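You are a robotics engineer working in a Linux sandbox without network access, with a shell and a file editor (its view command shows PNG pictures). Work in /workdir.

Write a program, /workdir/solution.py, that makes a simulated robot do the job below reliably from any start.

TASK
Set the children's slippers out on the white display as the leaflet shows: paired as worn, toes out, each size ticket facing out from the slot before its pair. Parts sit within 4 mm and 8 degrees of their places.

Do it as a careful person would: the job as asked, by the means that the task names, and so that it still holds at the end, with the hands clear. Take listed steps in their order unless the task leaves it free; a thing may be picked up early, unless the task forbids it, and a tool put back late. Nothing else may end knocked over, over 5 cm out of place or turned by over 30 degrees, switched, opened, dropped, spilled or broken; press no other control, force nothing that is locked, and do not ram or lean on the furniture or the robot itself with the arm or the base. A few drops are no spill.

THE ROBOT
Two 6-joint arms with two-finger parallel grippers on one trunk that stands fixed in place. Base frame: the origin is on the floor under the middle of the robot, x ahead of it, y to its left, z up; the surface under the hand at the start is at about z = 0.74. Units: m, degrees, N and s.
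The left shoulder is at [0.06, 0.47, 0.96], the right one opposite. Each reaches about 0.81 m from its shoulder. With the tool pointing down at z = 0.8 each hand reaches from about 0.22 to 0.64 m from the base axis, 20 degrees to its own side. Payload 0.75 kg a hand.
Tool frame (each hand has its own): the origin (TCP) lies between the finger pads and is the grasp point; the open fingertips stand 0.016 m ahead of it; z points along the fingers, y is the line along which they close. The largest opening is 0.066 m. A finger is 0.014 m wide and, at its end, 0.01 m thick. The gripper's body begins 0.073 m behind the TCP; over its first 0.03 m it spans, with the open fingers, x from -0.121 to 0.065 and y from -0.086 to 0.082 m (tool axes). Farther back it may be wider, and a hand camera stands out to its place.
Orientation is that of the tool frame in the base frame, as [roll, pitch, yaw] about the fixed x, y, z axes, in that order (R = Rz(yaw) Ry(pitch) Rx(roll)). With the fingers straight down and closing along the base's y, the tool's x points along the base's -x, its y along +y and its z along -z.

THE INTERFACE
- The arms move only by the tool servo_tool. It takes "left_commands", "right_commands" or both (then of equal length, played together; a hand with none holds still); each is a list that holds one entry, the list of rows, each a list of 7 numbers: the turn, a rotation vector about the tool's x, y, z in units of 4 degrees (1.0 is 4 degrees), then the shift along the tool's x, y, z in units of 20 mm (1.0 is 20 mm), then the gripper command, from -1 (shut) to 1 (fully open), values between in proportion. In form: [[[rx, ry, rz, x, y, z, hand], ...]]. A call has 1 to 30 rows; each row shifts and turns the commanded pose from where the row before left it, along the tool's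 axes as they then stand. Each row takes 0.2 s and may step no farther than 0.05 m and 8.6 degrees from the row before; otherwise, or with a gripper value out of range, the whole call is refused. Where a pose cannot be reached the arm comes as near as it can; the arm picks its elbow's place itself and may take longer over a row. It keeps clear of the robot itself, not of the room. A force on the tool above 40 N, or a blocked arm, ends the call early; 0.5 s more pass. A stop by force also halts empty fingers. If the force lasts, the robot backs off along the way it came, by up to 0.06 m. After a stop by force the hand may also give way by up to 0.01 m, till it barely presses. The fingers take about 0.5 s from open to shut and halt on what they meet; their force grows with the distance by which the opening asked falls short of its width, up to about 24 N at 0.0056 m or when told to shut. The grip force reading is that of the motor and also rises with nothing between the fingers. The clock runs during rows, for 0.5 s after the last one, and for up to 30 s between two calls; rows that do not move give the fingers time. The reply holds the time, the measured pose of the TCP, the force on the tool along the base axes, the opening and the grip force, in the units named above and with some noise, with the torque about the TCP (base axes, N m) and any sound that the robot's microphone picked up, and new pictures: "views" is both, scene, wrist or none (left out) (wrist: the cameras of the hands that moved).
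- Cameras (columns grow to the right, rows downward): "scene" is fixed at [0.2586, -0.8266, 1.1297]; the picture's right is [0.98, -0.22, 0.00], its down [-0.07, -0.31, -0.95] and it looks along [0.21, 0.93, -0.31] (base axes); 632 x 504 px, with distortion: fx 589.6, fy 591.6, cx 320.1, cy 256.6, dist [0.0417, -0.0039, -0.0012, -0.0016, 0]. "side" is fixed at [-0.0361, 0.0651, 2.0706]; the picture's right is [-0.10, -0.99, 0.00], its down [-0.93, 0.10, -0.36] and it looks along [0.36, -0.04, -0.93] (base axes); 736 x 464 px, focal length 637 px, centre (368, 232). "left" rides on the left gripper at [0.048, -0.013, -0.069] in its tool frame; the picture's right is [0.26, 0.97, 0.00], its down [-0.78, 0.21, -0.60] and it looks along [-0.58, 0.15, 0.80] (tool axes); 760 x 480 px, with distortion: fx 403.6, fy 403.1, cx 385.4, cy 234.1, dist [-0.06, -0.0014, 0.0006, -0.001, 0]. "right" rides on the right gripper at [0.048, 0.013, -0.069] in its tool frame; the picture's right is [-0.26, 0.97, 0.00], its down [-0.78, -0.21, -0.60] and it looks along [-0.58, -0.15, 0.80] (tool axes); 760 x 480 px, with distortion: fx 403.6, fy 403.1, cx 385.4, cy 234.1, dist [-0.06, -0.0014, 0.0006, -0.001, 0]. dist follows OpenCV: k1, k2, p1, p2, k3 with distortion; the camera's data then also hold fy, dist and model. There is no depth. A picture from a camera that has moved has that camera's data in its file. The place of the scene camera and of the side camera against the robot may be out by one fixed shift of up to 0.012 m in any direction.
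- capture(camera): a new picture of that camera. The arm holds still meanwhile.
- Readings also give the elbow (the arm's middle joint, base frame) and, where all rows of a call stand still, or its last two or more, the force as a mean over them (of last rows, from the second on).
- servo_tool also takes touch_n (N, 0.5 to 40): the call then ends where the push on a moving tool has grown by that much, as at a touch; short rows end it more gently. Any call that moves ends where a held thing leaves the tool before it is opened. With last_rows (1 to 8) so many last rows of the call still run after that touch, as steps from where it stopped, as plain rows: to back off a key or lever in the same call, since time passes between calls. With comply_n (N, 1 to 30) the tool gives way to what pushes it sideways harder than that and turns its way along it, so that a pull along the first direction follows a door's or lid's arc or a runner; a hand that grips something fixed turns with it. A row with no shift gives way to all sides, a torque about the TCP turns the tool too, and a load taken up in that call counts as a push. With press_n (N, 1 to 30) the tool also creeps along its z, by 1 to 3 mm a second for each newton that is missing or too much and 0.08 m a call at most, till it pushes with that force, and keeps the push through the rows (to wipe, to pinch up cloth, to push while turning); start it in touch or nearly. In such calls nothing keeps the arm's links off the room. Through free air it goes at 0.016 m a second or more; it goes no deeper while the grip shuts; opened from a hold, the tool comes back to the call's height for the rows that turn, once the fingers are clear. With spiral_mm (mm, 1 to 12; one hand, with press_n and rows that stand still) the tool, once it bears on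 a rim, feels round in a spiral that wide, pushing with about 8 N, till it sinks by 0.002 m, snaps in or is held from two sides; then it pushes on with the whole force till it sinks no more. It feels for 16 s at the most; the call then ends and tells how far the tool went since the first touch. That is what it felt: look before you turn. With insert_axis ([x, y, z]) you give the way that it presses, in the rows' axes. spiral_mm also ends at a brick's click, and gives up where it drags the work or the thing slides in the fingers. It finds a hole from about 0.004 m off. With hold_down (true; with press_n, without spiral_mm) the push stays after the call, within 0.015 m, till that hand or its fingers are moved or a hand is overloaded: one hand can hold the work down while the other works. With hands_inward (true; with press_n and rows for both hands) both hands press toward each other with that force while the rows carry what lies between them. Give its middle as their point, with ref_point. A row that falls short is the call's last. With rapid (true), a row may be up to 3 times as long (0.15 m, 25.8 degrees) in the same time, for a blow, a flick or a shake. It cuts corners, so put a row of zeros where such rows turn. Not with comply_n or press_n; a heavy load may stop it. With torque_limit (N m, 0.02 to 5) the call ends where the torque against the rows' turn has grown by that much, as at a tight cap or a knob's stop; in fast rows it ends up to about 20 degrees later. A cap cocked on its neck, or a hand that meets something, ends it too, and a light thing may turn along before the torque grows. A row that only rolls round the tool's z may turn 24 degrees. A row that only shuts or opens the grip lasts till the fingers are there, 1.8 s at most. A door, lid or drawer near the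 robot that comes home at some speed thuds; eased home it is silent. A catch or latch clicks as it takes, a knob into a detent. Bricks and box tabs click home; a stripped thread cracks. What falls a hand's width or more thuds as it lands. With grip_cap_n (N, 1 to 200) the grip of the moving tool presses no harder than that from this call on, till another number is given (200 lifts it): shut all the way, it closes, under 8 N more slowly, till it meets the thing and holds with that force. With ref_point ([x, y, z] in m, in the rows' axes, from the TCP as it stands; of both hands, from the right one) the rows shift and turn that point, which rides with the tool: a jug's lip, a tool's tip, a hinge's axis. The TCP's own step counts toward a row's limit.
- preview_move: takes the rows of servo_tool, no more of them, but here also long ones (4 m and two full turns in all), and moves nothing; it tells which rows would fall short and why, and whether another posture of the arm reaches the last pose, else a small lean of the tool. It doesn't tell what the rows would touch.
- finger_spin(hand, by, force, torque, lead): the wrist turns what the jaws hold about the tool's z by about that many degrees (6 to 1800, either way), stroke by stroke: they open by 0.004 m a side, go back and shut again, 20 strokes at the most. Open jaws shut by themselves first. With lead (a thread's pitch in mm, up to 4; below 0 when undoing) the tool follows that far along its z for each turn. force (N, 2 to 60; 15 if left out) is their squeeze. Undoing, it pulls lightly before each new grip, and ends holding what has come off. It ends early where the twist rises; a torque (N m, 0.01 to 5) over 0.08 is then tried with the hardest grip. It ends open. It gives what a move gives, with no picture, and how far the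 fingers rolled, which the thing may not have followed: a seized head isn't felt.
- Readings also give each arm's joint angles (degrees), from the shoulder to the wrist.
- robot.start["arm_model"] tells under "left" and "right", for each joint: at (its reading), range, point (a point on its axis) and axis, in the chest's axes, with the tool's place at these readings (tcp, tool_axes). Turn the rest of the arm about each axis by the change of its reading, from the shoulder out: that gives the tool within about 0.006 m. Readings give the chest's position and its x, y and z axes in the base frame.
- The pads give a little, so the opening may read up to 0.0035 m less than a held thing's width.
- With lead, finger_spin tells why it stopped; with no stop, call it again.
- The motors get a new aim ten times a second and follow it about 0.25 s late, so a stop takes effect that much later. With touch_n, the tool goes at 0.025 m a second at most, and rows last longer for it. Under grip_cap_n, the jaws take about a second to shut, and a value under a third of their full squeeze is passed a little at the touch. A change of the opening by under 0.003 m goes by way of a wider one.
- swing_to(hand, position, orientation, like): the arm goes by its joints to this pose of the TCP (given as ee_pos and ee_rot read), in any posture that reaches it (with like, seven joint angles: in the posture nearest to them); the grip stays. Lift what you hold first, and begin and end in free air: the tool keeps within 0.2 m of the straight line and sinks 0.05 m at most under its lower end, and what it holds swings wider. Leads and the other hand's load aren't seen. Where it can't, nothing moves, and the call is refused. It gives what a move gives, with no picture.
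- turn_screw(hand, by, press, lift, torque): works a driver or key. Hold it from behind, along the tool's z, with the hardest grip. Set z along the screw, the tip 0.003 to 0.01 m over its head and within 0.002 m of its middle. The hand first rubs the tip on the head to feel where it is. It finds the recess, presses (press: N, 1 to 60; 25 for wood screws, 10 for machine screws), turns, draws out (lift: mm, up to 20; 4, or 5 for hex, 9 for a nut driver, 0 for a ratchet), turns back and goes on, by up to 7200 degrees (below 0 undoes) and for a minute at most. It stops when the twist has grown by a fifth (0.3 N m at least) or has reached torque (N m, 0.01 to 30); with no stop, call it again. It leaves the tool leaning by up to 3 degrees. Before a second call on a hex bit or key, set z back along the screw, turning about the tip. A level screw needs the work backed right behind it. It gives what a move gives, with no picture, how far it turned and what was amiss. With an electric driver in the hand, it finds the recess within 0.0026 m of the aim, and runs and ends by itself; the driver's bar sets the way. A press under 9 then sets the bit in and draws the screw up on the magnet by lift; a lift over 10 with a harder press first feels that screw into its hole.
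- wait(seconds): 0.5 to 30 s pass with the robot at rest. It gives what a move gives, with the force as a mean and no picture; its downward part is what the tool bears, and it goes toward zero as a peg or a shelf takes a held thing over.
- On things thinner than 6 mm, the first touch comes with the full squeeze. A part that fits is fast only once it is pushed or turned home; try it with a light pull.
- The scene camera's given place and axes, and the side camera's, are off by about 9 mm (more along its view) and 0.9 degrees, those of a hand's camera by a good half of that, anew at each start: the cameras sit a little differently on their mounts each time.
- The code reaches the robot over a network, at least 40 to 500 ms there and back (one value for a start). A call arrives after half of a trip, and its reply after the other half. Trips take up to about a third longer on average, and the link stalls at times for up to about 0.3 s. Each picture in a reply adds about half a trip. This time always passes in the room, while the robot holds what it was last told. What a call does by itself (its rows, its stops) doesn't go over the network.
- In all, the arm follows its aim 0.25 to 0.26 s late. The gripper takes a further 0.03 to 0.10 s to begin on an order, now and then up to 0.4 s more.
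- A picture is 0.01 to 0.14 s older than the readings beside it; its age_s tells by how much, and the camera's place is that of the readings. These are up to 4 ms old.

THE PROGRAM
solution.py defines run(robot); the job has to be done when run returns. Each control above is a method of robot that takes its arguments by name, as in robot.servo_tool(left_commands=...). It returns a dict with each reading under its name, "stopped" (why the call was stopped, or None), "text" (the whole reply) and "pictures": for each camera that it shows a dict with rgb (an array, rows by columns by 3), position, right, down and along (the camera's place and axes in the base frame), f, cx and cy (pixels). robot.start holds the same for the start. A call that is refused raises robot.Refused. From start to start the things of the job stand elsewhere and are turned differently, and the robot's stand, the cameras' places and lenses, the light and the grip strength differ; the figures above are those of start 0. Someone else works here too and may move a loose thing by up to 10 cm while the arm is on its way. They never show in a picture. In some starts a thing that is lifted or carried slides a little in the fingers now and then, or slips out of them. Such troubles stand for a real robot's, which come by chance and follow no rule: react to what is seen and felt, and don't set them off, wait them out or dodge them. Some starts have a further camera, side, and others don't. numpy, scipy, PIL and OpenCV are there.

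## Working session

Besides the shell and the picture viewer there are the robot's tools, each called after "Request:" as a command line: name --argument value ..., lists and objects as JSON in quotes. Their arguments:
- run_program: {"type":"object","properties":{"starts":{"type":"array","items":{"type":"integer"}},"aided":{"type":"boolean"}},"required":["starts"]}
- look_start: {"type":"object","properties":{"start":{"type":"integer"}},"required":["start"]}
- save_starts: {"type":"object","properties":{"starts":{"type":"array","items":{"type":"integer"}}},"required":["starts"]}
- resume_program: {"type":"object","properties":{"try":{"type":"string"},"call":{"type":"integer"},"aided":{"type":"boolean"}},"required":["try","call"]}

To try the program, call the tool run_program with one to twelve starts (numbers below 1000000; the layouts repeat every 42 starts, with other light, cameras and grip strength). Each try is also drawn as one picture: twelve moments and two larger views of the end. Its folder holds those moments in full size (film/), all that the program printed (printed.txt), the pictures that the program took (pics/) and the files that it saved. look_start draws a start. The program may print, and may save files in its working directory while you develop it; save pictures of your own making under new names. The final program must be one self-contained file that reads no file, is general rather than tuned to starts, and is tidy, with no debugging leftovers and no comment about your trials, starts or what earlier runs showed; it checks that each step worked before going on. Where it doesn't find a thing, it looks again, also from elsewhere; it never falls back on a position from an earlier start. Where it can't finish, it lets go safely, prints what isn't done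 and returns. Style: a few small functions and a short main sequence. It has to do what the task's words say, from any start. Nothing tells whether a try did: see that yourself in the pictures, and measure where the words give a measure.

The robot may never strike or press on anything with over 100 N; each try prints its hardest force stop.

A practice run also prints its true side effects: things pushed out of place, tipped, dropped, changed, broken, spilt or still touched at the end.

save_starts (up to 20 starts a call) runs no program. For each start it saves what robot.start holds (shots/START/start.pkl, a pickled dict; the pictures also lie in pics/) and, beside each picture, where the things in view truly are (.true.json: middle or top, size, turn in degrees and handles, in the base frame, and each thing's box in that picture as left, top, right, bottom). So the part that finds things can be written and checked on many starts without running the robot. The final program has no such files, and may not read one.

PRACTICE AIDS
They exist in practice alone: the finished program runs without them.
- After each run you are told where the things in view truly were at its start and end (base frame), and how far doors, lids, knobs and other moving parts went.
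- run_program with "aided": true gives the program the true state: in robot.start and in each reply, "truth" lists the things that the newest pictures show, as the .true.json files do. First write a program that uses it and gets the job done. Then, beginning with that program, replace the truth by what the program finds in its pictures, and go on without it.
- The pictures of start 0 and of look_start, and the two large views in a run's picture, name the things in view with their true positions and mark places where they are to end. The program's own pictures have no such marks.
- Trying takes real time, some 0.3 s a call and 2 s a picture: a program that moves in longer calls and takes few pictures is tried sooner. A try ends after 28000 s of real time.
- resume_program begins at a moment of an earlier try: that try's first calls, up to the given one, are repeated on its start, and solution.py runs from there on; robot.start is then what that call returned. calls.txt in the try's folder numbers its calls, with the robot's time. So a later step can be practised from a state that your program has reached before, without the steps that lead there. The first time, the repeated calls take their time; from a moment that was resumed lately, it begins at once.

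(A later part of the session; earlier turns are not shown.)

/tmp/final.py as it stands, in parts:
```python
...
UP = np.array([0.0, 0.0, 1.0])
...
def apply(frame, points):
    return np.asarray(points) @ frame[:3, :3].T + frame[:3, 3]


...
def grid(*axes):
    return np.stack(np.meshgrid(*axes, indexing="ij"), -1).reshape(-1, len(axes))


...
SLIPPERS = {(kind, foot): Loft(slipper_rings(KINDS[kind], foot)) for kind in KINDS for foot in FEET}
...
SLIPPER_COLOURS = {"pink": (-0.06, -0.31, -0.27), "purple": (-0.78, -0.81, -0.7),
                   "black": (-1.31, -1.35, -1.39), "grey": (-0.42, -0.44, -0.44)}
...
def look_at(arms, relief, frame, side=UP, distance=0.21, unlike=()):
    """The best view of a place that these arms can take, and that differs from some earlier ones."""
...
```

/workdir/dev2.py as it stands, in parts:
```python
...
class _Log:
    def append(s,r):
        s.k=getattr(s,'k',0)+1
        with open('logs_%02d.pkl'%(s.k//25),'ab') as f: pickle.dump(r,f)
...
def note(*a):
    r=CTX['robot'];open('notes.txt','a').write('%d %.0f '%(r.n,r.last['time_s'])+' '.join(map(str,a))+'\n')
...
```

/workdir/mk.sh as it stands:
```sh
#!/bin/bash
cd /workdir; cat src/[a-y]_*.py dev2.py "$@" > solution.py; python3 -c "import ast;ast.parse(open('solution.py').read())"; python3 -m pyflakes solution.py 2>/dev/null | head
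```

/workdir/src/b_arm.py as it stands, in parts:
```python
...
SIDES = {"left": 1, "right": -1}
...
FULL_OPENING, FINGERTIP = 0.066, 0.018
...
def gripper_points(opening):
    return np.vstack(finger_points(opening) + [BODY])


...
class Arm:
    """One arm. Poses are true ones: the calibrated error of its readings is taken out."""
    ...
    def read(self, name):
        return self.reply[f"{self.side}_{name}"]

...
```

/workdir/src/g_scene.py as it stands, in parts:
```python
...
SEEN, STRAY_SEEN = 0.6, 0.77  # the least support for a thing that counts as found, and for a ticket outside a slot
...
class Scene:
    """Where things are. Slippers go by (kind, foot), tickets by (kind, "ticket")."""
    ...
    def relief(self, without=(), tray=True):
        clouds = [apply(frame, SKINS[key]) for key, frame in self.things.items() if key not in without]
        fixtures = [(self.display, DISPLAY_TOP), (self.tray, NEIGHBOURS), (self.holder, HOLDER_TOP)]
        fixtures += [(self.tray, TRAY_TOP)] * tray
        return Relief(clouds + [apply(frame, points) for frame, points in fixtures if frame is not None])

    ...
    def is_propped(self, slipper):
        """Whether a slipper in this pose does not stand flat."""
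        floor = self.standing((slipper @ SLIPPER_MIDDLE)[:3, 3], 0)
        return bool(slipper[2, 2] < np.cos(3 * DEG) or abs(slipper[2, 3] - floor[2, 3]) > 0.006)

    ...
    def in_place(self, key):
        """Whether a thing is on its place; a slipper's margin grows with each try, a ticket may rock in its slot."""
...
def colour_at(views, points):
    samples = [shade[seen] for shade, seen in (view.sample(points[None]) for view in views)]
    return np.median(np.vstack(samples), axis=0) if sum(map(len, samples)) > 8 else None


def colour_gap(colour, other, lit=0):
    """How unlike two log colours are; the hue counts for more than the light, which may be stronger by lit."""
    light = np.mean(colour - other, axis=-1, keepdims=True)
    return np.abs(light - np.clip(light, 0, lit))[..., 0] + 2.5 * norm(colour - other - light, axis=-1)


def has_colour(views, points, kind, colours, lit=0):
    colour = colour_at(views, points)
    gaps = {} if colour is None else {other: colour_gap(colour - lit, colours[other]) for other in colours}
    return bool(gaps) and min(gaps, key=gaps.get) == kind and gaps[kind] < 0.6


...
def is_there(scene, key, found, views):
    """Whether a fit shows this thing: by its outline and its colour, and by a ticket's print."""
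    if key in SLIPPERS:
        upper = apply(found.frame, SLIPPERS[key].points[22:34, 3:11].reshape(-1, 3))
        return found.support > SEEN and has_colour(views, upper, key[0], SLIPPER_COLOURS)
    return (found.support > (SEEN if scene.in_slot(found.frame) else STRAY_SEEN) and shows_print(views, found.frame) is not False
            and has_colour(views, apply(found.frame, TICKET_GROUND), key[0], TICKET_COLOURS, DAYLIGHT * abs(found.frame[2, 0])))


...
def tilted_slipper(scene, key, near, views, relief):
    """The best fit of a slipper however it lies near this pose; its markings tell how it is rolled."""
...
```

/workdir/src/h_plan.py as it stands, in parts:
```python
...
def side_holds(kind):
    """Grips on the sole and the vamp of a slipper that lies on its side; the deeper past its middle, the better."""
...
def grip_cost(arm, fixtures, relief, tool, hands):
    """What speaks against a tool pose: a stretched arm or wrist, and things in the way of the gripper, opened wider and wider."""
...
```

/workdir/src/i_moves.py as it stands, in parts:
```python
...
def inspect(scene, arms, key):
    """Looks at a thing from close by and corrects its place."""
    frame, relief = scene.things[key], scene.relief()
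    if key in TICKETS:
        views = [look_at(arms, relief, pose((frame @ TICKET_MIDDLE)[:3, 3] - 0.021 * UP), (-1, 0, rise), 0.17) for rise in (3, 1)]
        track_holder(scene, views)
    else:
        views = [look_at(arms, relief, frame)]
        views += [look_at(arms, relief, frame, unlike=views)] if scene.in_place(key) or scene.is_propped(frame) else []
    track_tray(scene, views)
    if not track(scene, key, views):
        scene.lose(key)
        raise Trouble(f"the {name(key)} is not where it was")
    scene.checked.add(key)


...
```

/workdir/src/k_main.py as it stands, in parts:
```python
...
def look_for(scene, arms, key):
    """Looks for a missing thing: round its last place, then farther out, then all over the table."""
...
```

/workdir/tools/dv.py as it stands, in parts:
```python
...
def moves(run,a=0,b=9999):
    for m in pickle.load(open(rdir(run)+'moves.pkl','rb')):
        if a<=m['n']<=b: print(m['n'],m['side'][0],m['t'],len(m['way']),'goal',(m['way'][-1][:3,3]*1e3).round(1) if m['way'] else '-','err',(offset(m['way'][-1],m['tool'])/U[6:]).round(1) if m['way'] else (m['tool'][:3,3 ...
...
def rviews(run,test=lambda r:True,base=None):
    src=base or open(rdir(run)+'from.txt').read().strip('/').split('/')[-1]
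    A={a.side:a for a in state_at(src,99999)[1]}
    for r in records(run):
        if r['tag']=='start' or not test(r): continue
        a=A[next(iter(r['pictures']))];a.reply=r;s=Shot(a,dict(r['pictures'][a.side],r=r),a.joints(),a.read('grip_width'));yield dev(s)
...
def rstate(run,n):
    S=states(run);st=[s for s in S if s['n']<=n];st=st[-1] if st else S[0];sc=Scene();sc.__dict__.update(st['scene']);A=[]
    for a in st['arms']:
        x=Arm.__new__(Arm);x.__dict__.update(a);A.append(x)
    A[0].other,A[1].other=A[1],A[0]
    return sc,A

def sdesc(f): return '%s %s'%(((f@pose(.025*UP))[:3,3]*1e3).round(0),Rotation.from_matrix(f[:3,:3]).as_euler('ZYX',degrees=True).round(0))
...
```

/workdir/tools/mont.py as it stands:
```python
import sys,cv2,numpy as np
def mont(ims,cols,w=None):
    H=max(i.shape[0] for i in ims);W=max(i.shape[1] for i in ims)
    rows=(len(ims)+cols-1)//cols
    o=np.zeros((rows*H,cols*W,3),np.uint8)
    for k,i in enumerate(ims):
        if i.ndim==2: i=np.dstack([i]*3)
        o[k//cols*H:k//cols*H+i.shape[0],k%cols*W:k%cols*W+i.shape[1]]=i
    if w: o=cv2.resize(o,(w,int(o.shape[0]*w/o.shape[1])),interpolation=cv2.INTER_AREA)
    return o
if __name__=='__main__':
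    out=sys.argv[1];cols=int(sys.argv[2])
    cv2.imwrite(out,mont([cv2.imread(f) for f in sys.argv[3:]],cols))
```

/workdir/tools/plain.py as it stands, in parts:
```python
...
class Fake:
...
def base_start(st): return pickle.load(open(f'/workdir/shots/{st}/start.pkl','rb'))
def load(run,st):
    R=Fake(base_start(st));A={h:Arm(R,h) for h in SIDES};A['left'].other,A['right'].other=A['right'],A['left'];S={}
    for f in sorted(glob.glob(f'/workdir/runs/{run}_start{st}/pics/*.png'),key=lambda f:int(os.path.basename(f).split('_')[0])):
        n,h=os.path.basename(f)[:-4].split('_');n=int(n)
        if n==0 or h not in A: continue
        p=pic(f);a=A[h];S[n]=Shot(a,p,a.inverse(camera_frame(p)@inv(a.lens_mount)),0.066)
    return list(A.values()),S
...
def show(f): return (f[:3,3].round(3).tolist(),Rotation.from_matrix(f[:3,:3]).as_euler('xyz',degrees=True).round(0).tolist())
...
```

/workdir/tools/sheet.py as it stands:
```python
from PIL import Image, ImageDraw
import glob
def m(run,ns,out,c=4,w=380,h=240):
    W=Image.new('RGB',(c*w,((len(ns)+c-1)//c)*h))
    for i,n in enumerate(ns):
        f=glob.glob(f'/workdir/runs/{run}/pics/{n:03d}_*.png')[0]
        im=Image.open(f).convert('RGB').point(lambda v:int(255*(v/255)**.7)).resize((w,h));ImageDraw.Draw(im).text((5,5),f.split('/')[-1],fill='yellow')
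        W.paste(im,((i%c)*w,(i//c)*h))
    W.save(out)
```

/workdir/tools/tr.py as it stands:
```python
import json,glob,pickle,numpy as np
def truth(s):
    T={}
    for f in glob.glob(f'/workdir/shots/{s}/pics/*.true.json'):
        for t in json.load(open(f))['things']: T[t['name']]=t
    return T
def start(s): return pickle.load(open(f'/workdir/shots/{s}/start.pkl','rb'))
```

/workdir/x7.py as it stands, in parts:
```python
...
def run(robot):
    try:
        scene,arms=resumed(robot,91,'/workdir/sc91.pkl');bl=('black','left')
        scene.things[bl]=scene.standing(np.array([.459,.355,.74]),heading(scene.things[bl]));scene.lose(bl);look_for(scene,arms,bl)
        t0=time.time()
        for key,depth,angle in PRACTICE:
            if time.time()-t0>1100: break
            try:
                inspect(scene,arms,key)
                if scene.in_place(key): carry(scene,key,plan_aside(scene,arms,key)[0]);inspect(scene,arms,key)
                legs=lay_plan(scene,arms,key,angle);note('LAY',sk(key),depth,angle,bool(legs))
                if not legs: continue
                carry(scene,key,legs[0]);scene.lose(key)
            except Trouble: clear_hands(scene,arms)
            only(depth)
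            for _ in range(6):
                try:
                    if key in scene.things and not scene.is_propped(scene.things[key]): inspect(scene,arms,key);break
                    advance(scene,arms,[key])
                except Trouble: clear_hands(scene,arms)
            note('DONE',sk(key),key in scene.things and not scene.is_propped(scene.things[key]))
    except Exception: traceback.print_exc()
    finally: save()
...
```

View /workdir/v/r42c.png

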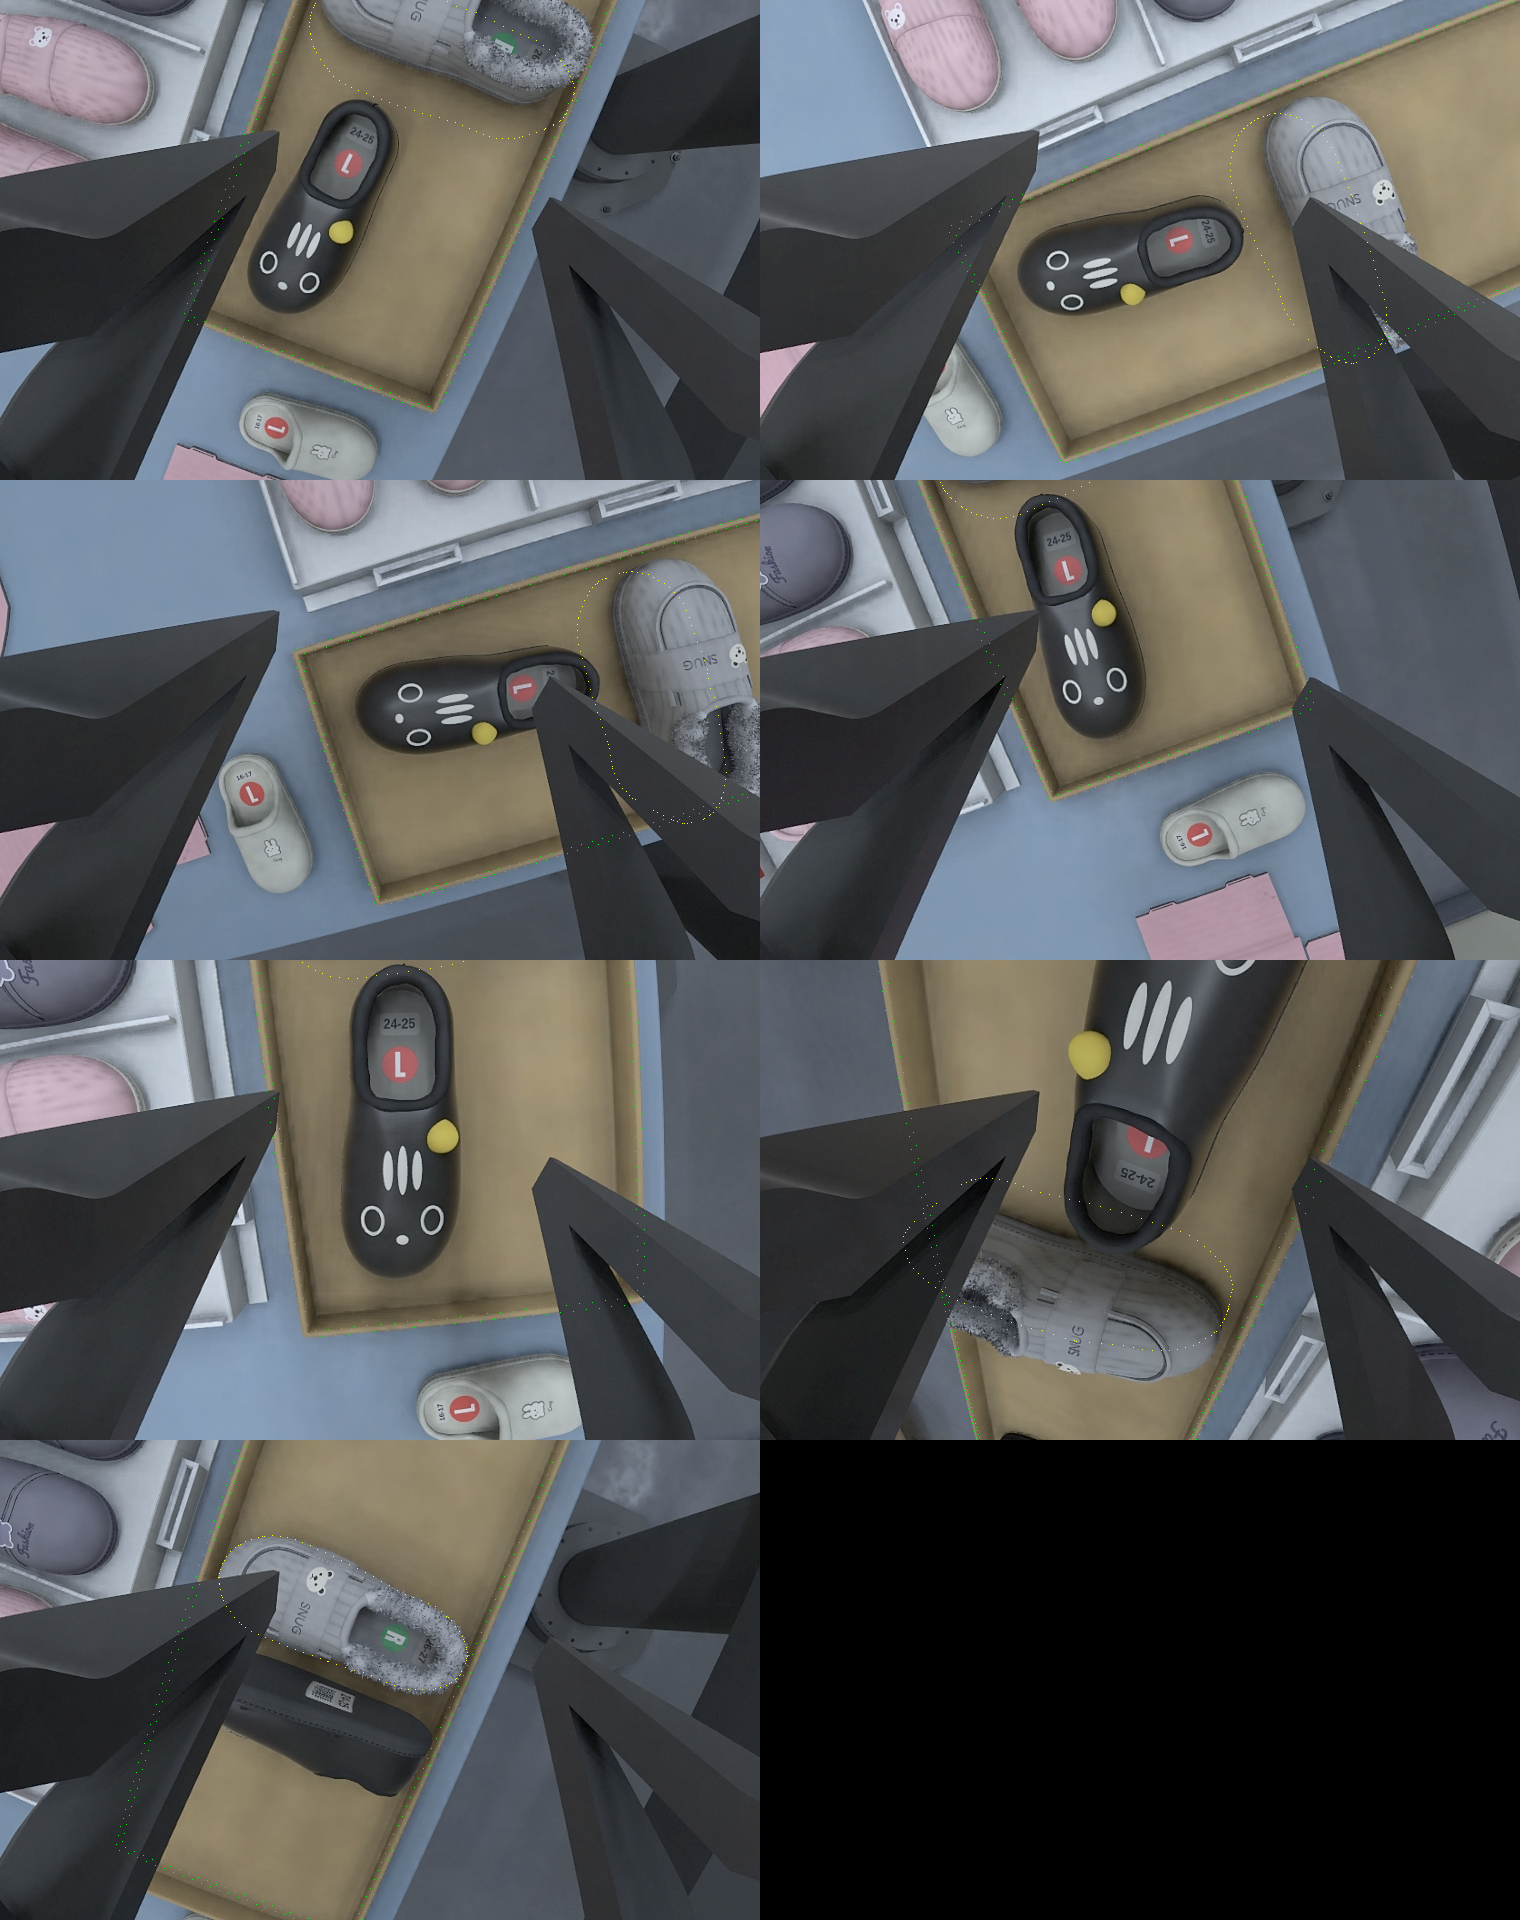

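```bash
cd /workdir; python3 - <<'E'
import re
p='src/g_scene.py';s=open(p).read()
old="""        upper = apply(found.frame, SLIPPERS[key].points[22:34, 3:11].reshape(-1, 3))
        return found.support > SEEN and has_colour(views, upper, key[0], SLIPPER_COLOURS)
"""
new="""        lit = np.argsort(SLIPPERS[key].normals[28, :14] @ found.frame[2, :3])[-8:]  # the part of the vamp that faces up
        upper = apply(found.frame, SLIPPERS[key].points[22:34, lit].reshape(-1, 3))
        return found.support > SEEN and has_colour(views, upper, key[0], SLIPPER_COLOURS)
"""
assert old in s;open(p,'w').write(s.replace(old,new))
p='src/i_moves.py';s=open(p).read()
old="""        views = [look_at(arms, relief, frame)]
        views += [look_at(arms, relief, frame, unlike=views)] if scene.in_place(key) or scene.is_propped(frame) else []
"""
new="""        above = frame[2, :3]
        views = [look_at(arms, relief, frame, above)]
        if scene.in_place(key) or scene.is_propped(frame):
            views.append(look_at(arms, relief, frame, UP + 2 * above, unlike=views))
"""
assert old in s;open(p,'w').write(s.replace(old,new))
E
cat > /tmp/d3.py <<'E'
exec(open('/workdir/tools/dv.py').read())
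for k in SLIPPERS: print(k,sorted(np.argsort(SLIPPERS[k].normals[28,:14]@UP)[-8:]))
run='042_start91'
sc,A=rstate(run,46);key=('black','left');rel=sc.relief([key]);fr=sc.things[key]
V=list(rviews(run,lambda r:r['n'] in range(34,54),base=run))
for vs in ([0],[1],[2],[3],[0,1],[1,2],[2,3],[4,5],[0,1,2,3]):
    ins=[V[i] for i in vs]
    f=tilted_slipper(sc,key,fr,ins,rel);lit=np.argsort(SLIPPERS[key].normals[28,:14]@f.frame[2,:3])[-8:]
    up=apply(f.frame,SLIPPERS[key].points[22:34,lit].reshape(-1,3));old=apply(f.frame,SLIPPERS[key].points[22:34,3:11].reshape(-1,3))
    print(vs,round(f.support,2),sdesc(f.frame),colour_at(ins,up),colour_gap(colour_at(ins,up),SLIPPER_COLOURS['black']).round(2),colour_gap(colour_at(ins,old),SLIPPER_COLOURS['black']).round(2),is_there(sc,key,f,ins))
E
python3 /tmp/d3.py
```

```text
('pink', 'right') [np.int64(3), np.int64(4), np.int64(5), np.int64(6), np.int64(7), np.int64(8), np.int64(9), np.int64(10)]
('pink', 'left') [np.int64(3), np.int64(4), np.int64(5), np.int64(6), np.int64(7), np.int64(8), np.int64(9), np.int64(10)]
('purple', 'right') [np.int64(3), np.int64(4), np.int64(5), np.int64(6), np.int64(7), np.int64(8), np.int64(9), np.int64(10)]
('purple', 'left') [np.int64(3), np.int64(4), np.int64(5), np.int64(6), np.int64(7), np.int64(8), np.int64(9), np.int64(10)]
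('black', 'right') [np.int64(3), np.int64(4), np.int64(5), np.int64(6), np.int64(7), np.int64(8), np.int64(9), np.int64(10)]
('black', 'left') [np.int64(3), np.int64(4), np.int64(5), np.int64(6), np.int64(7), np.int64(8), np.int64(9), np.int64(10)]
('grey', 'right') [np.int64(3), np.int64(4), np.int64(5), np.int64(6), np.int64(7), np.int64(8), np.int64(9), np.int64(10)]
('grey', 'left') [np.int64(3), np.int64(4), np.int64(5), np.int64(6), np.int64(7), np.int64(8), np.int64(9), np.int64(10)]
[0] 0.74 [419. 311. 769.] [  -0.   -6. -104.] [-1.47 -1.52 -1.58] 0.23 0.18 True
[1] 0.77 [418. 313. 765.] [   1.   -1. -106.] [-1.41 -1.47 -1.53] 0.19 0.16 True
[2] 0.76 [417. 311. 770.] [  -0.   -5. -100.] [-1.39 -1.51 -1.66] 0.5 0.49 True
[3] 0.75 [416. 310. 775.] [ -0. -15. -98.] [-1.46 -1.54 -1.6 ] 0.3 0.41 True
[0, 1] 0.8 [418. 312. 767.] [   0.   -2. -105.] [-1.43 -1.49 -1.58] 0.27 0.12 True
[1, 2] 0.77 [417. 311. 770.] [  -0.   -5. -102.] [-1.41 -1.51 -1.6 ] 0.36 0.29 True
[2, 3] 0.76 [418. 311. 771.] [ -0.  -7. -99.] [-1.4  -1.48 -1.62] 0.4 0.41 True
[4, 5] 0.76 [422. 311. 774.] [  -5.   -2. -101.] [-1.53 -1.59 -1.66] 0.32 0.83 True
[0, 1, 2, 3] 0.78 [418. 311. 770.] [  -0.   -6. -101.] [-1.43 -1.5  -1.6 ] 0.33 0.29 True
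```

```bash
cd /workdir; python3 - <<'E'
s=open('x7.py').read()
s=s.replace("""            try:
                inspect(scene,arms,key)
                if scene.in_place""","""            try:
                if key not in scene.things: look_for(scene,arms,key)
                if scene.is_propped(scene.things[key]): note('still propped');continue
                inspect(scene,arms,key)
                if scene.in_place""").replace("time.time()-t0>1100","time.time()-t0>900")
open('x7.py','w').write(s)
E
./mk.sh x7.py
```

```text
(no output)
```

Request:
resume_program --try "037_start91" --call 333

```text
start 91: the program ran to its end; ended at 1219 s after 237 calls; force stops 0; side effects: none; picture: runs/043_start91/film.png
truly, at the start (base frame, m): small right-foot pink mule middle [0.431, 0.303, 0.765], turned -96.0 degrees; small left-foot pink mule middle [0.428, 0.012, 0.765], turned 95.0 degrees; pink size ticket middle [0.645, -0.291, 0.767], turned -101.0 degrees; small right-foot purple rabbit slipper middle [0.426, -0.182, 0.768], turned 84.0 degrees; small left-foot purple rabbit slipper middle [0.429, 0.109, 0.768], turned -87.0 degrees; purple size ticket middle [0.574, -0.277, 0.767], turned -101.0 degrees; small right-foot black cat slipper middle [0.427, -0.085, 0.769], turned -94.0 degrees; small left-foot black cat slipper middle [0.419, 0.391, 0.77], turned 88.0 degrees; black size ticket middle [0.68, -0.299, 0.767], turned -101.0 degrees; small right-foot grey bear slipper middle [0.43, 0.206, 0.773], turned 87.0 degrees; small left-foot grey bear slipper middle [0.425, -0.279, 0.773], turned -89.0 degrees; grey size ticket middle [0.61, -0.284, 0.767], turned -101.0 degrees; long carton tray middle [0.428, 0.06, 0.753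], turned -91.0 degrees; red-dot baby slipper middle [0.41, 0.525, 0.756], turned -87.0 degrees; ticket holder middle [0.627, -0.288, 0.75], turned -101.0 degrees
truly, at the end (base frame, m): small right-foot pink mule middle [0.655, 0.4, 0.791], turned -95.0 degrees; small left-foot pink mule middle [0.655, 0.326, 0.791], turned -83.0 degrees; pink size ticket middle [0.645, -0.291, 0.767], turned -101.0 degrees; small right-foot purple rabbit slipper middle [0.654, 0.243, 0.794], turned -94.0 degrees; small left-foot purple rabbit slipper middle [0.656, 0.168, 0.794], turned -87.0 degrees; purple size ticket middle [0.574, -0.277, 0.767], turned -101.0 degrees; small right-foot black cat slipper middle [0.425, -0.099, 0.769], turned -93.0 degrees; small left-foot black cat slipper middle [0.419, -0.024, 0.767], turned -103.0 degrees; black size ticket middle [0.68, -0.299, 0.767], turned -101.0 degrees; small right-foot grey bear slipper middle [0.427, 0.233, 0.773], turned 88.0 degrees; small left-foot grey bear slipper middle [0.424, -0.252, 0.773], turned -88.0 degrees; grey size ticket middle [0.61, -0.284, 0.767], turned -101.0 degrees; long carton tray middle [0.426, 0.087, 0.753], turned -90.0 degrees; green scent jar middle [0.45, -0.59, 0.77], turned -91.0 degrees; yellow scent wick middle [0.46, -0.5, 0.762], turned 90.0 degrees; purple scent wick middle [0.545, -0.5, 0.762], turned 90.0 degrees
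truly, parts that move: pink gift box right inner wall turns from 90 (shut) to 0 (open) degrees: 0 at the start, 0 to 0 on the way, 0 at the end; pink gift box right wall top turns from 90 (shut) to 0 (open) degrees: 0 at the start, 0 to 0 on the way, 0 at the end; pink gift box right front ear turns from 90 (shut) to 0 (open) degrees: -0 at the start, -0 to -0 on the way, -0 at the end
```

```bash
cd /workdir; cat runs/043_start91/notes.txt; cat runs/043_start91/printed.txt; ls runs/043_start91/pics | grep png | tr '\n' ' '
```

```text
4 633 look_for blL
16 647   found [0.459 0.355 0.741] tilt 0
19 661   seen blL change [-0.6, -0.6, 0.5, 0.0, -0.0, -0.4]
19 661 LAY blL -8 104 True
19 661 carry blL left 0/18 [0.459 0.354 0.742] -> [0.427 0.263 0.828]
36 697 11 things
36 697 look_for blL
48 714   found [0.414 0.292 0.775] tilt 102
54 751   seen blL change [-0.3, -1.2, 3.0, 2.7, -0.7, 0.6]
54 751 carry blL left 0/90 [0.414 0.291 0.778] -> [0.428 0.332 0.76 ]
72 781   seen blL change [-0.1, 8.1, -0.2, 0.0, -0.0, 1.6]
72 781 DONE blL True
75 783   seen blL change [-0.0, -0.1, 0.1, -0.0, 0.0, -0.1]
75 783 LAY blL -16 112 True
75 783 carry blL left 12/24 [0.427 0.34  0.742] -> [ 0.425 -0.035  0.836]
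89 814 look_for blL
103 838   found [ 0.414 -0.003  0.776] tilt 101
112 893   seen blL change [-0.6, -0.5, 3.9, 2.9, -0.3, 0.5]
112 893 carry blL left 0/90 [ 0.413 -0.004  0.78 ] -> [0.427 0.333 0.76 ]
118 904 TROUBLE the left black slipper is not well in the fingers
122 910 look_for blL
134 924   found [ 0.416 -0.009  0.779] tilt 100
140 954   seen blL change [-1.0, 0.0, 1.2, 1.1, 0.9, 0.4]
140 954 carry blL left 12/36 [ 0.415 -0.009  0.78 ] -> [0.426 0.333 0.76 ]
147 972 TROUBLE the left black slipper is not well in the fingers
150 976 look_for blL
220 1154   found [ 0.425 -0.033  0.779] tilt 98
226 1192   seen blL change [-0.5, 0.2, 0.1, 0.7, 0.3, 0.2]
226 1192 carry blL left 34/36 [ 0.424 -0.033  0.779] -> [0.656 0.01  0.768]
234 1215 TROUBLE the left black slipper is not well in the fingers
237 1219 DONE blL False
374_left.png 381_left.png 384_left.png 387_left.png 390_left.png 393_left.png 396_left.png 414_left.png 418_left.png 421_left.png 424_left.png 428_left.png 431_left.png 433_left.png 449_left.png 452_left.png 455_left.png 472_right.png 475_right.png 479_right.png 482_right.png 489_left.png 492_left.png 494_left.png 505_left.png 508_left.png 511_left.png 514_left.png 518_left.png 521_left.png 524_left.png 534_left.png 537_left.png 540_left.png 543_left.png 547_left.png 552_right.png 558_left.png 561_left.png 566_right.png 569_right.png 572_right.png 576_left.png 579_left.png 582_left.png 586_right.png 589_right.png 592_right.png 598_left.png 601_left.png 604_left.png 607_left.png 610_left.png 615_left.png 
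```

View /workdir/runs/043_start91/film.png

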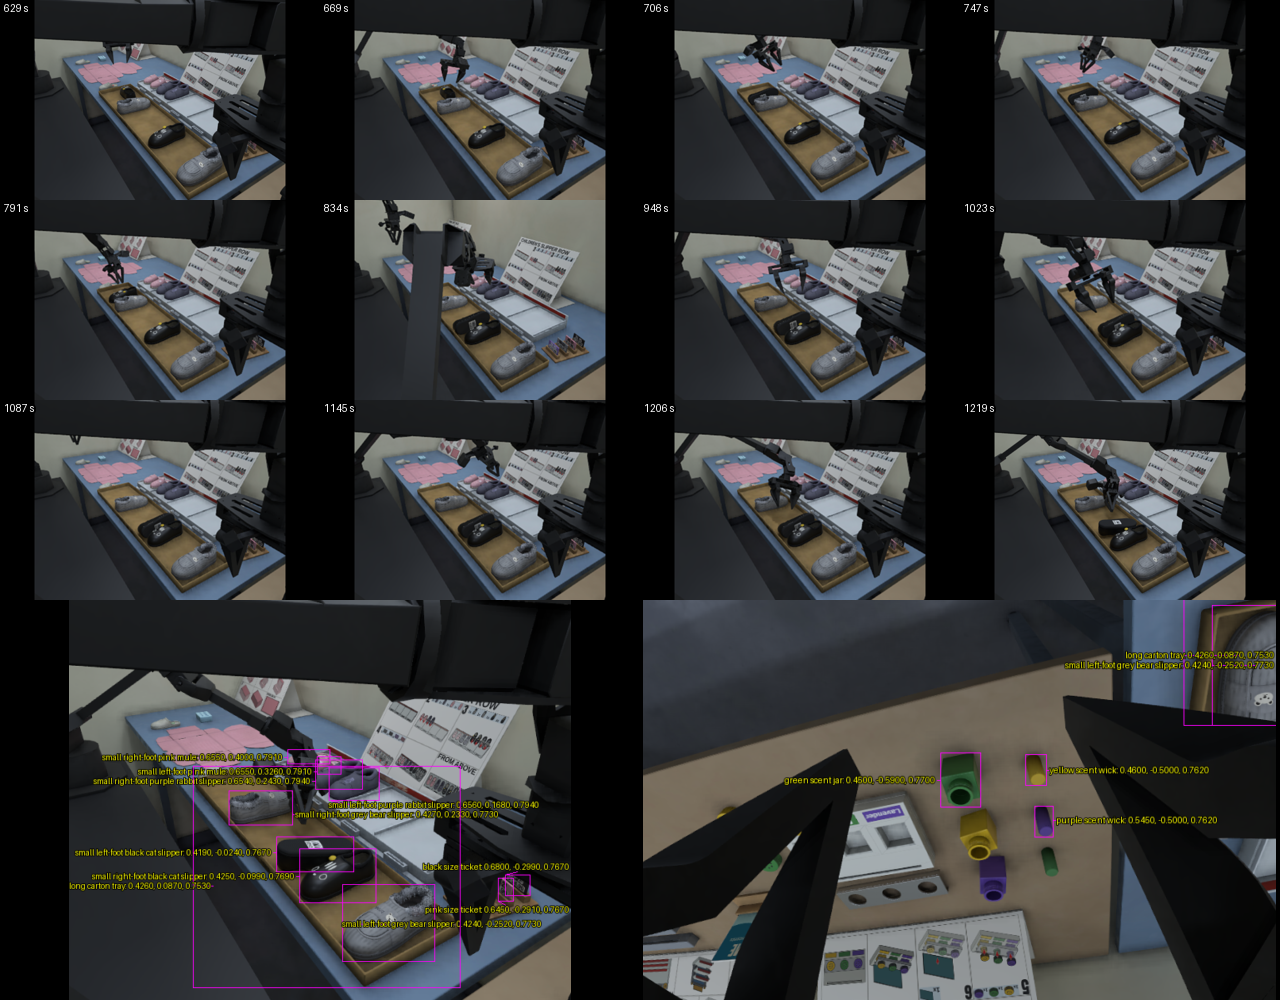

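```bash
cd /workdir; cat > /tmp/d4.py <<'E'
exec(open('/workdir/tools/dv.py').read())
run='043_start91'
moves(run,55,70);print();moves(run,113,120);print();moves(run,141,149);print();moves(run,227,236)
E
python3 /tmp/d4.py | cut -c1-200; python3 -c "
import sys;sys.path.insert(0,'tools')
from sheet import m
m('043_start91',[433,449,492,494,524,615],'/workdir/v/r43a.png',c=2,w=760,h=480)
"
cat > /tmp/d5.py <<'E'
exec(open('/workdir/tools/plain.py').read())
R=Fake(base_start(91));A=[Arm(R,h) for h in SIDES];A[0].other,A[1].other=A[1],A[0]
e,w,d=pickle.load(open('/workdir/sc91.pkl','rb'));sc=Scene();sc.__dict__.update(d)
for a,x in zip(A,e): a.errors=x
key=('black','left');print(show(sc.things[key]))
fx,rel=sc.relief(sc.things),sc.relief([key]);hands=[gripper_points(min(side_holds('black')[0].width+.011,FULL_OPENING)+r) for r in (0,.004,.008)]
for h,g in zip(side_holds('black'),grid((1,-1),(8,0,-8,-16),(0,1),(0,20,40))):
    c=[grip_cost(a,fx,rel,sc.things[key]@h.frame,hands) for a in A]
    if np.isfinite(min(c)): print(g,np.round(c,1))
E
python3 /tmp/d5.py
```

```text
55 l 754.7 9 goal [433.4 326.4 857. ] err [ 0.   1.5 -1.9  0.   0.5 -0.2] lead [0. 0. 0. 0. 0. 0.] F [6.7, -1.9, -3.1] 0.0567 
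57 l 755.8 2 goal [433.3 322.8 834.3] err [ 0.6  1.   0.6 -0.  -0.1  0. ] lead [0. 0. 0. 0. 0. 0.] F [0.8, 0.3, 2.1] 0.0567 
58 l 756.9 2 goal [433.3 320.2 817.5] err [-0.4 -0.4 -0.  -0.1 -0.1 -0. ] lead [-0.1  0.1  0.   0.  -0.  -0.1] F [0.2, -0.1, 3.5] 0.0567 
59 l 758.0 2 goal [433.3 317.9 802.7] err [ 0.4 -0.5 -0.4 -0.1 -0.1 -0.1] lead [-0.1  0.1 -0.1  0.2  0.1 -0.2] F [1.0, 0.5, 2.9] 0.0567 
60 l 759.4 0 goal - err [434.  318.  802.4] lead [-0.1  0.1 -0.1  0.2  0.1 -0.2] F [-3.5, 1.8, 4.5] 0.0443 
62 l 769.6 27 goal [405.  337.3 839.6] err [ 0.6  0.   1.1  0.4  0.1 -0.5] lead [0. 0. 0. 0. 0. 0.] F [-0.3, 0.4, 1.8] 0.0436 
63 l 770.6 2 goal [405.  337.3 822.6] err [ 0.3  0.4  0.8  0.2 -0.1 -0.5] lead [0. 0. 0. 0. 0. 0.] F [0.9, -0.5, 2.6] 0.0436 
64 l 771.6 2 goal [405.  337.3 808.6] err [-0.4  0.1 -0.1  0.  -0.1  0. ] lead [ 0.   0.   0.2 -0.4 -0.2  0.1] F [-1.1, -0.3, 1.7] 0.0436 
65 l 772.4 1 goal [405.  337.3 800.6] err [-1.   0.5 -0.5  0.2  0.2  0.1] lead [ 0.   0.1  0.1 -0.3 -0.1 -0. ] F [-4.8, 0.7, 3.2] 0.0436 
66 l 773.1 1 goal [405.  337.3 800.6] err [-0.1  0.8 -1.3  0.3  0.1  0.2] lead [-0.   0.1  0.1 -0.6 -0.2 -0. ] F [-4.0, -0.4, 2.3] 0.0436 
67 l 773.9 1 goal [405.  337.3 795.9] err [ 2.   0.8  2.1  0.1 -0.1  0.3] lead [-0.   0.1  0.1 -0.6 -0.2 -0. ] F [-6.0, 1.6, 7.8] 0.0439 
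68 l 775.9 0 goal - err [407.3 338.  797.7] lead [-0.   0.1  0.1 -0.6 -0.2 -0. ] F [-1.6, -0.6, 0.1] 0.0656 
69 l 777.5 5 goal [405.1 379.5 831.2] err [ 1.9 -1.3 -1.5 -0.2  0.2  0.2] lead [-0.   0.1  0.1 -0.6 -0.2 -0. ] F [-0.6, -0.5, -4.5] 0.0656 
70 l 780.2 10 goal [418.2 336.1 892.7] err [ 1.5  0.6  0.9 -0.1  0.2  0.5] lead [0. 0. 0. 0. 0. 0.] F [6.2, -2.0, -1.2] 0.0656 

113 l 898.8 22 goal [432.2  32.2 866.9] err [-0.8  0.3 -0.7  0.1  0.2 -0.2] lead [0. 0. 0. 0. 0. 0.] F [-5.3, 5.8, 0.8] 0.0571 
115 l 900.1 2 goal [432.1  28.8 844.1] err [ 1.3  0.8 -2.1 -0.2  0.1  0.1] lead [0. 0. 0. 0. 0. 0.] F [-2.3, 3.7, 2.2] 0.0571 
116 l 901.1 2 goal [432.1  26.3 827.3] err [-1.8  0.6  1.2  0.3  0.5  0.2] lead [-0.2 -0.1 -0.2  0.2  0.3 -0.1] F [-0.7, 0.7, 2.5] 0.0571 
117 l 902.3 2 goal [432.   24.  812.5] err [-0.1  0.8  0.8  0.  -0.   0.3] lead [-0.1 -0.  -0.1  0.3 -0.1  0.1] F [0.1, 0.9, 2.0] 0.0571 
118 l 904.1 0 goal - err [434.8  26.9 812.8] lead [-0.1 -0.  -0.1  0.3 -0.1  0.1] F [0.9, -0.1, 5.2] 0.0368 
119 l 905.1 0 goal - err [434.8  26.8 812.8] lead [-0.1 -0.  -0.1  0.3 -0.1  0.1] F [0.9, -0.5, 6.4] 0.0368 
120 l 906.4 1 goal [432.   24.  811.3] err [ 3.   2.7  1.7 -0.1 -0.3  0.2] lead [-0.1 -0.  -0.1  0.3 -0.1  0.1] F [-0.6, 2.6, 5.7] 0.0361 

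142 l 964.9 23 goal [419.1  81.9 815.8] err [ 0.4  0.2  0.1  0.4 -0.4 -0.1] lead [0. 0. 0. 0. 0. 0.] F [-5.5, 2.0, 3.5] 0.0659 
144 l 966.1 2 goal [415.7  61.9 805. ] err [ 1.7  1.4 -1.3  0.3 -0.5 -0.1] lead [0. 0. 0. 0. 0. 0.] F [-4.9, 2.6, 3.2] 0.0659 
145 l 967.0 2 goal [413.2  47.1 797.1] err [-0.   0.4  1.5  0.1 -0.2 -0.4] lead [-0.1 -0.1  0.1 -0.3  0.2 -0.2] F [-5.2, 2.9, 2.6] 0.0659 
146 l 968.2 2 goal [411.  34. 790.] err [ 1.3  1.1  0.2 -0.2  0.1  0.2] lead [-0.2  0.1  0.2 -0.6  0.1 -0.1] F [-4.8, 4.1, 4.5] 0.0658 
147 l 971.8 0 goal - err [415.4  32.8 792.7] lead [-0.2  0.1  0.2 -0.6  0.1 -0.1] F [-0.2, 1.8, 2.8] 0.0002 
148 l 972.8 0 goal - err [415.3  32.9 792.6] lead [-0.2  0.1  0.2 -0.6  0.1 -0.1] F [-0.2, 1.3, 3.3] 0.0002 
149 l 974.0 0 goal - err [414.7  33.1 791.5] lead [-0.2  0.1  0.2 -0.6  0.1 -0.1] F [-0.4, 1.3, 3.4] 0.0122 

229 l 1210.2 42 goal [435.1  57.  816.4] err [-0.7  2.   0.5  0.3 -0.5 -0.5] lead [0. 0. 0. 0. 0. 0.] F [-6.8, 4.0, 4.2] 0.0659 
231 l 1211.3 2 goal [432.7  37.  805.2] err [-0.5  1.5 -1.   0.1 -0.6 -0.4] lead [0. 0. 0. 0. 0. 0.] F [-6.7, 4.2, 3.0] 0.0659 
232 l 1212.3 2 goal [431.   22.3 796.9] err [ 0.5  1.5 -0.6  0.3 -0.1  0. ] lead [-0.   0.1 -0.2 -0.3  0.  -0.4] F [-7.1, 4.8, 3.9] 0.0659 
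233 l 1213.5 2 goal [429.5   9.2 789.6] err [ 1.9  2.4  1.2 -0.1  0.4  0.6] lead [-0.1  0.2 -0.3 -0.5  0.1 -0.4] F [-9.4, 6.5, 5.4] 0.0658 
234 l 1215.4 0 goal - err [438.5  11.4 796.7] lead [-0.1  0.2 -0.3 -0.5  0.1 -0.4] F [2.2, 0.5, 6.5] 0.0333 
235 l 1216.4 0 goal - err [439.6  13.1 796.2] lead [-0.1  0.2 -0.3 -0.5  0.1 -0.4] F [-2.1, 1.6, 0.2] 0.0061 stopped in row 2 (left hand): the held thing left the tool; 
236 l 1217.6 0 goal - err [440.5  12.7 797.1] lead [-0.1  0.2 -0.3 -0.5  0.1 -0.4] F [3.5, -0.4, 0.8] 0.0183 
([0.467, 0.35, 0.772], [102.0, -3.0, 69.0])
[-1 -8  0  0] [ 0. inf]
[-1 -8  0 20] [ 0. inf]
[-1 -8  0 40] [ 0. inf]
[-1 -8  1  0] [ 0. inf]
[-1 -8  1 20] [ 0. inf]
[-1 -8  1 40] [ 0. inf]
[ -1 -16   0   0] [ 0. inf]
[ -1 -16   0  20] [ 0. inf]
[ -1 -16   0  40] [ 0. inf]
[ -1 -16   1   0] [ 0. inf]
[ -1 -16   1  20] [ 0. inf]
[ -1 -16   1  40] [ 0. inf]
```

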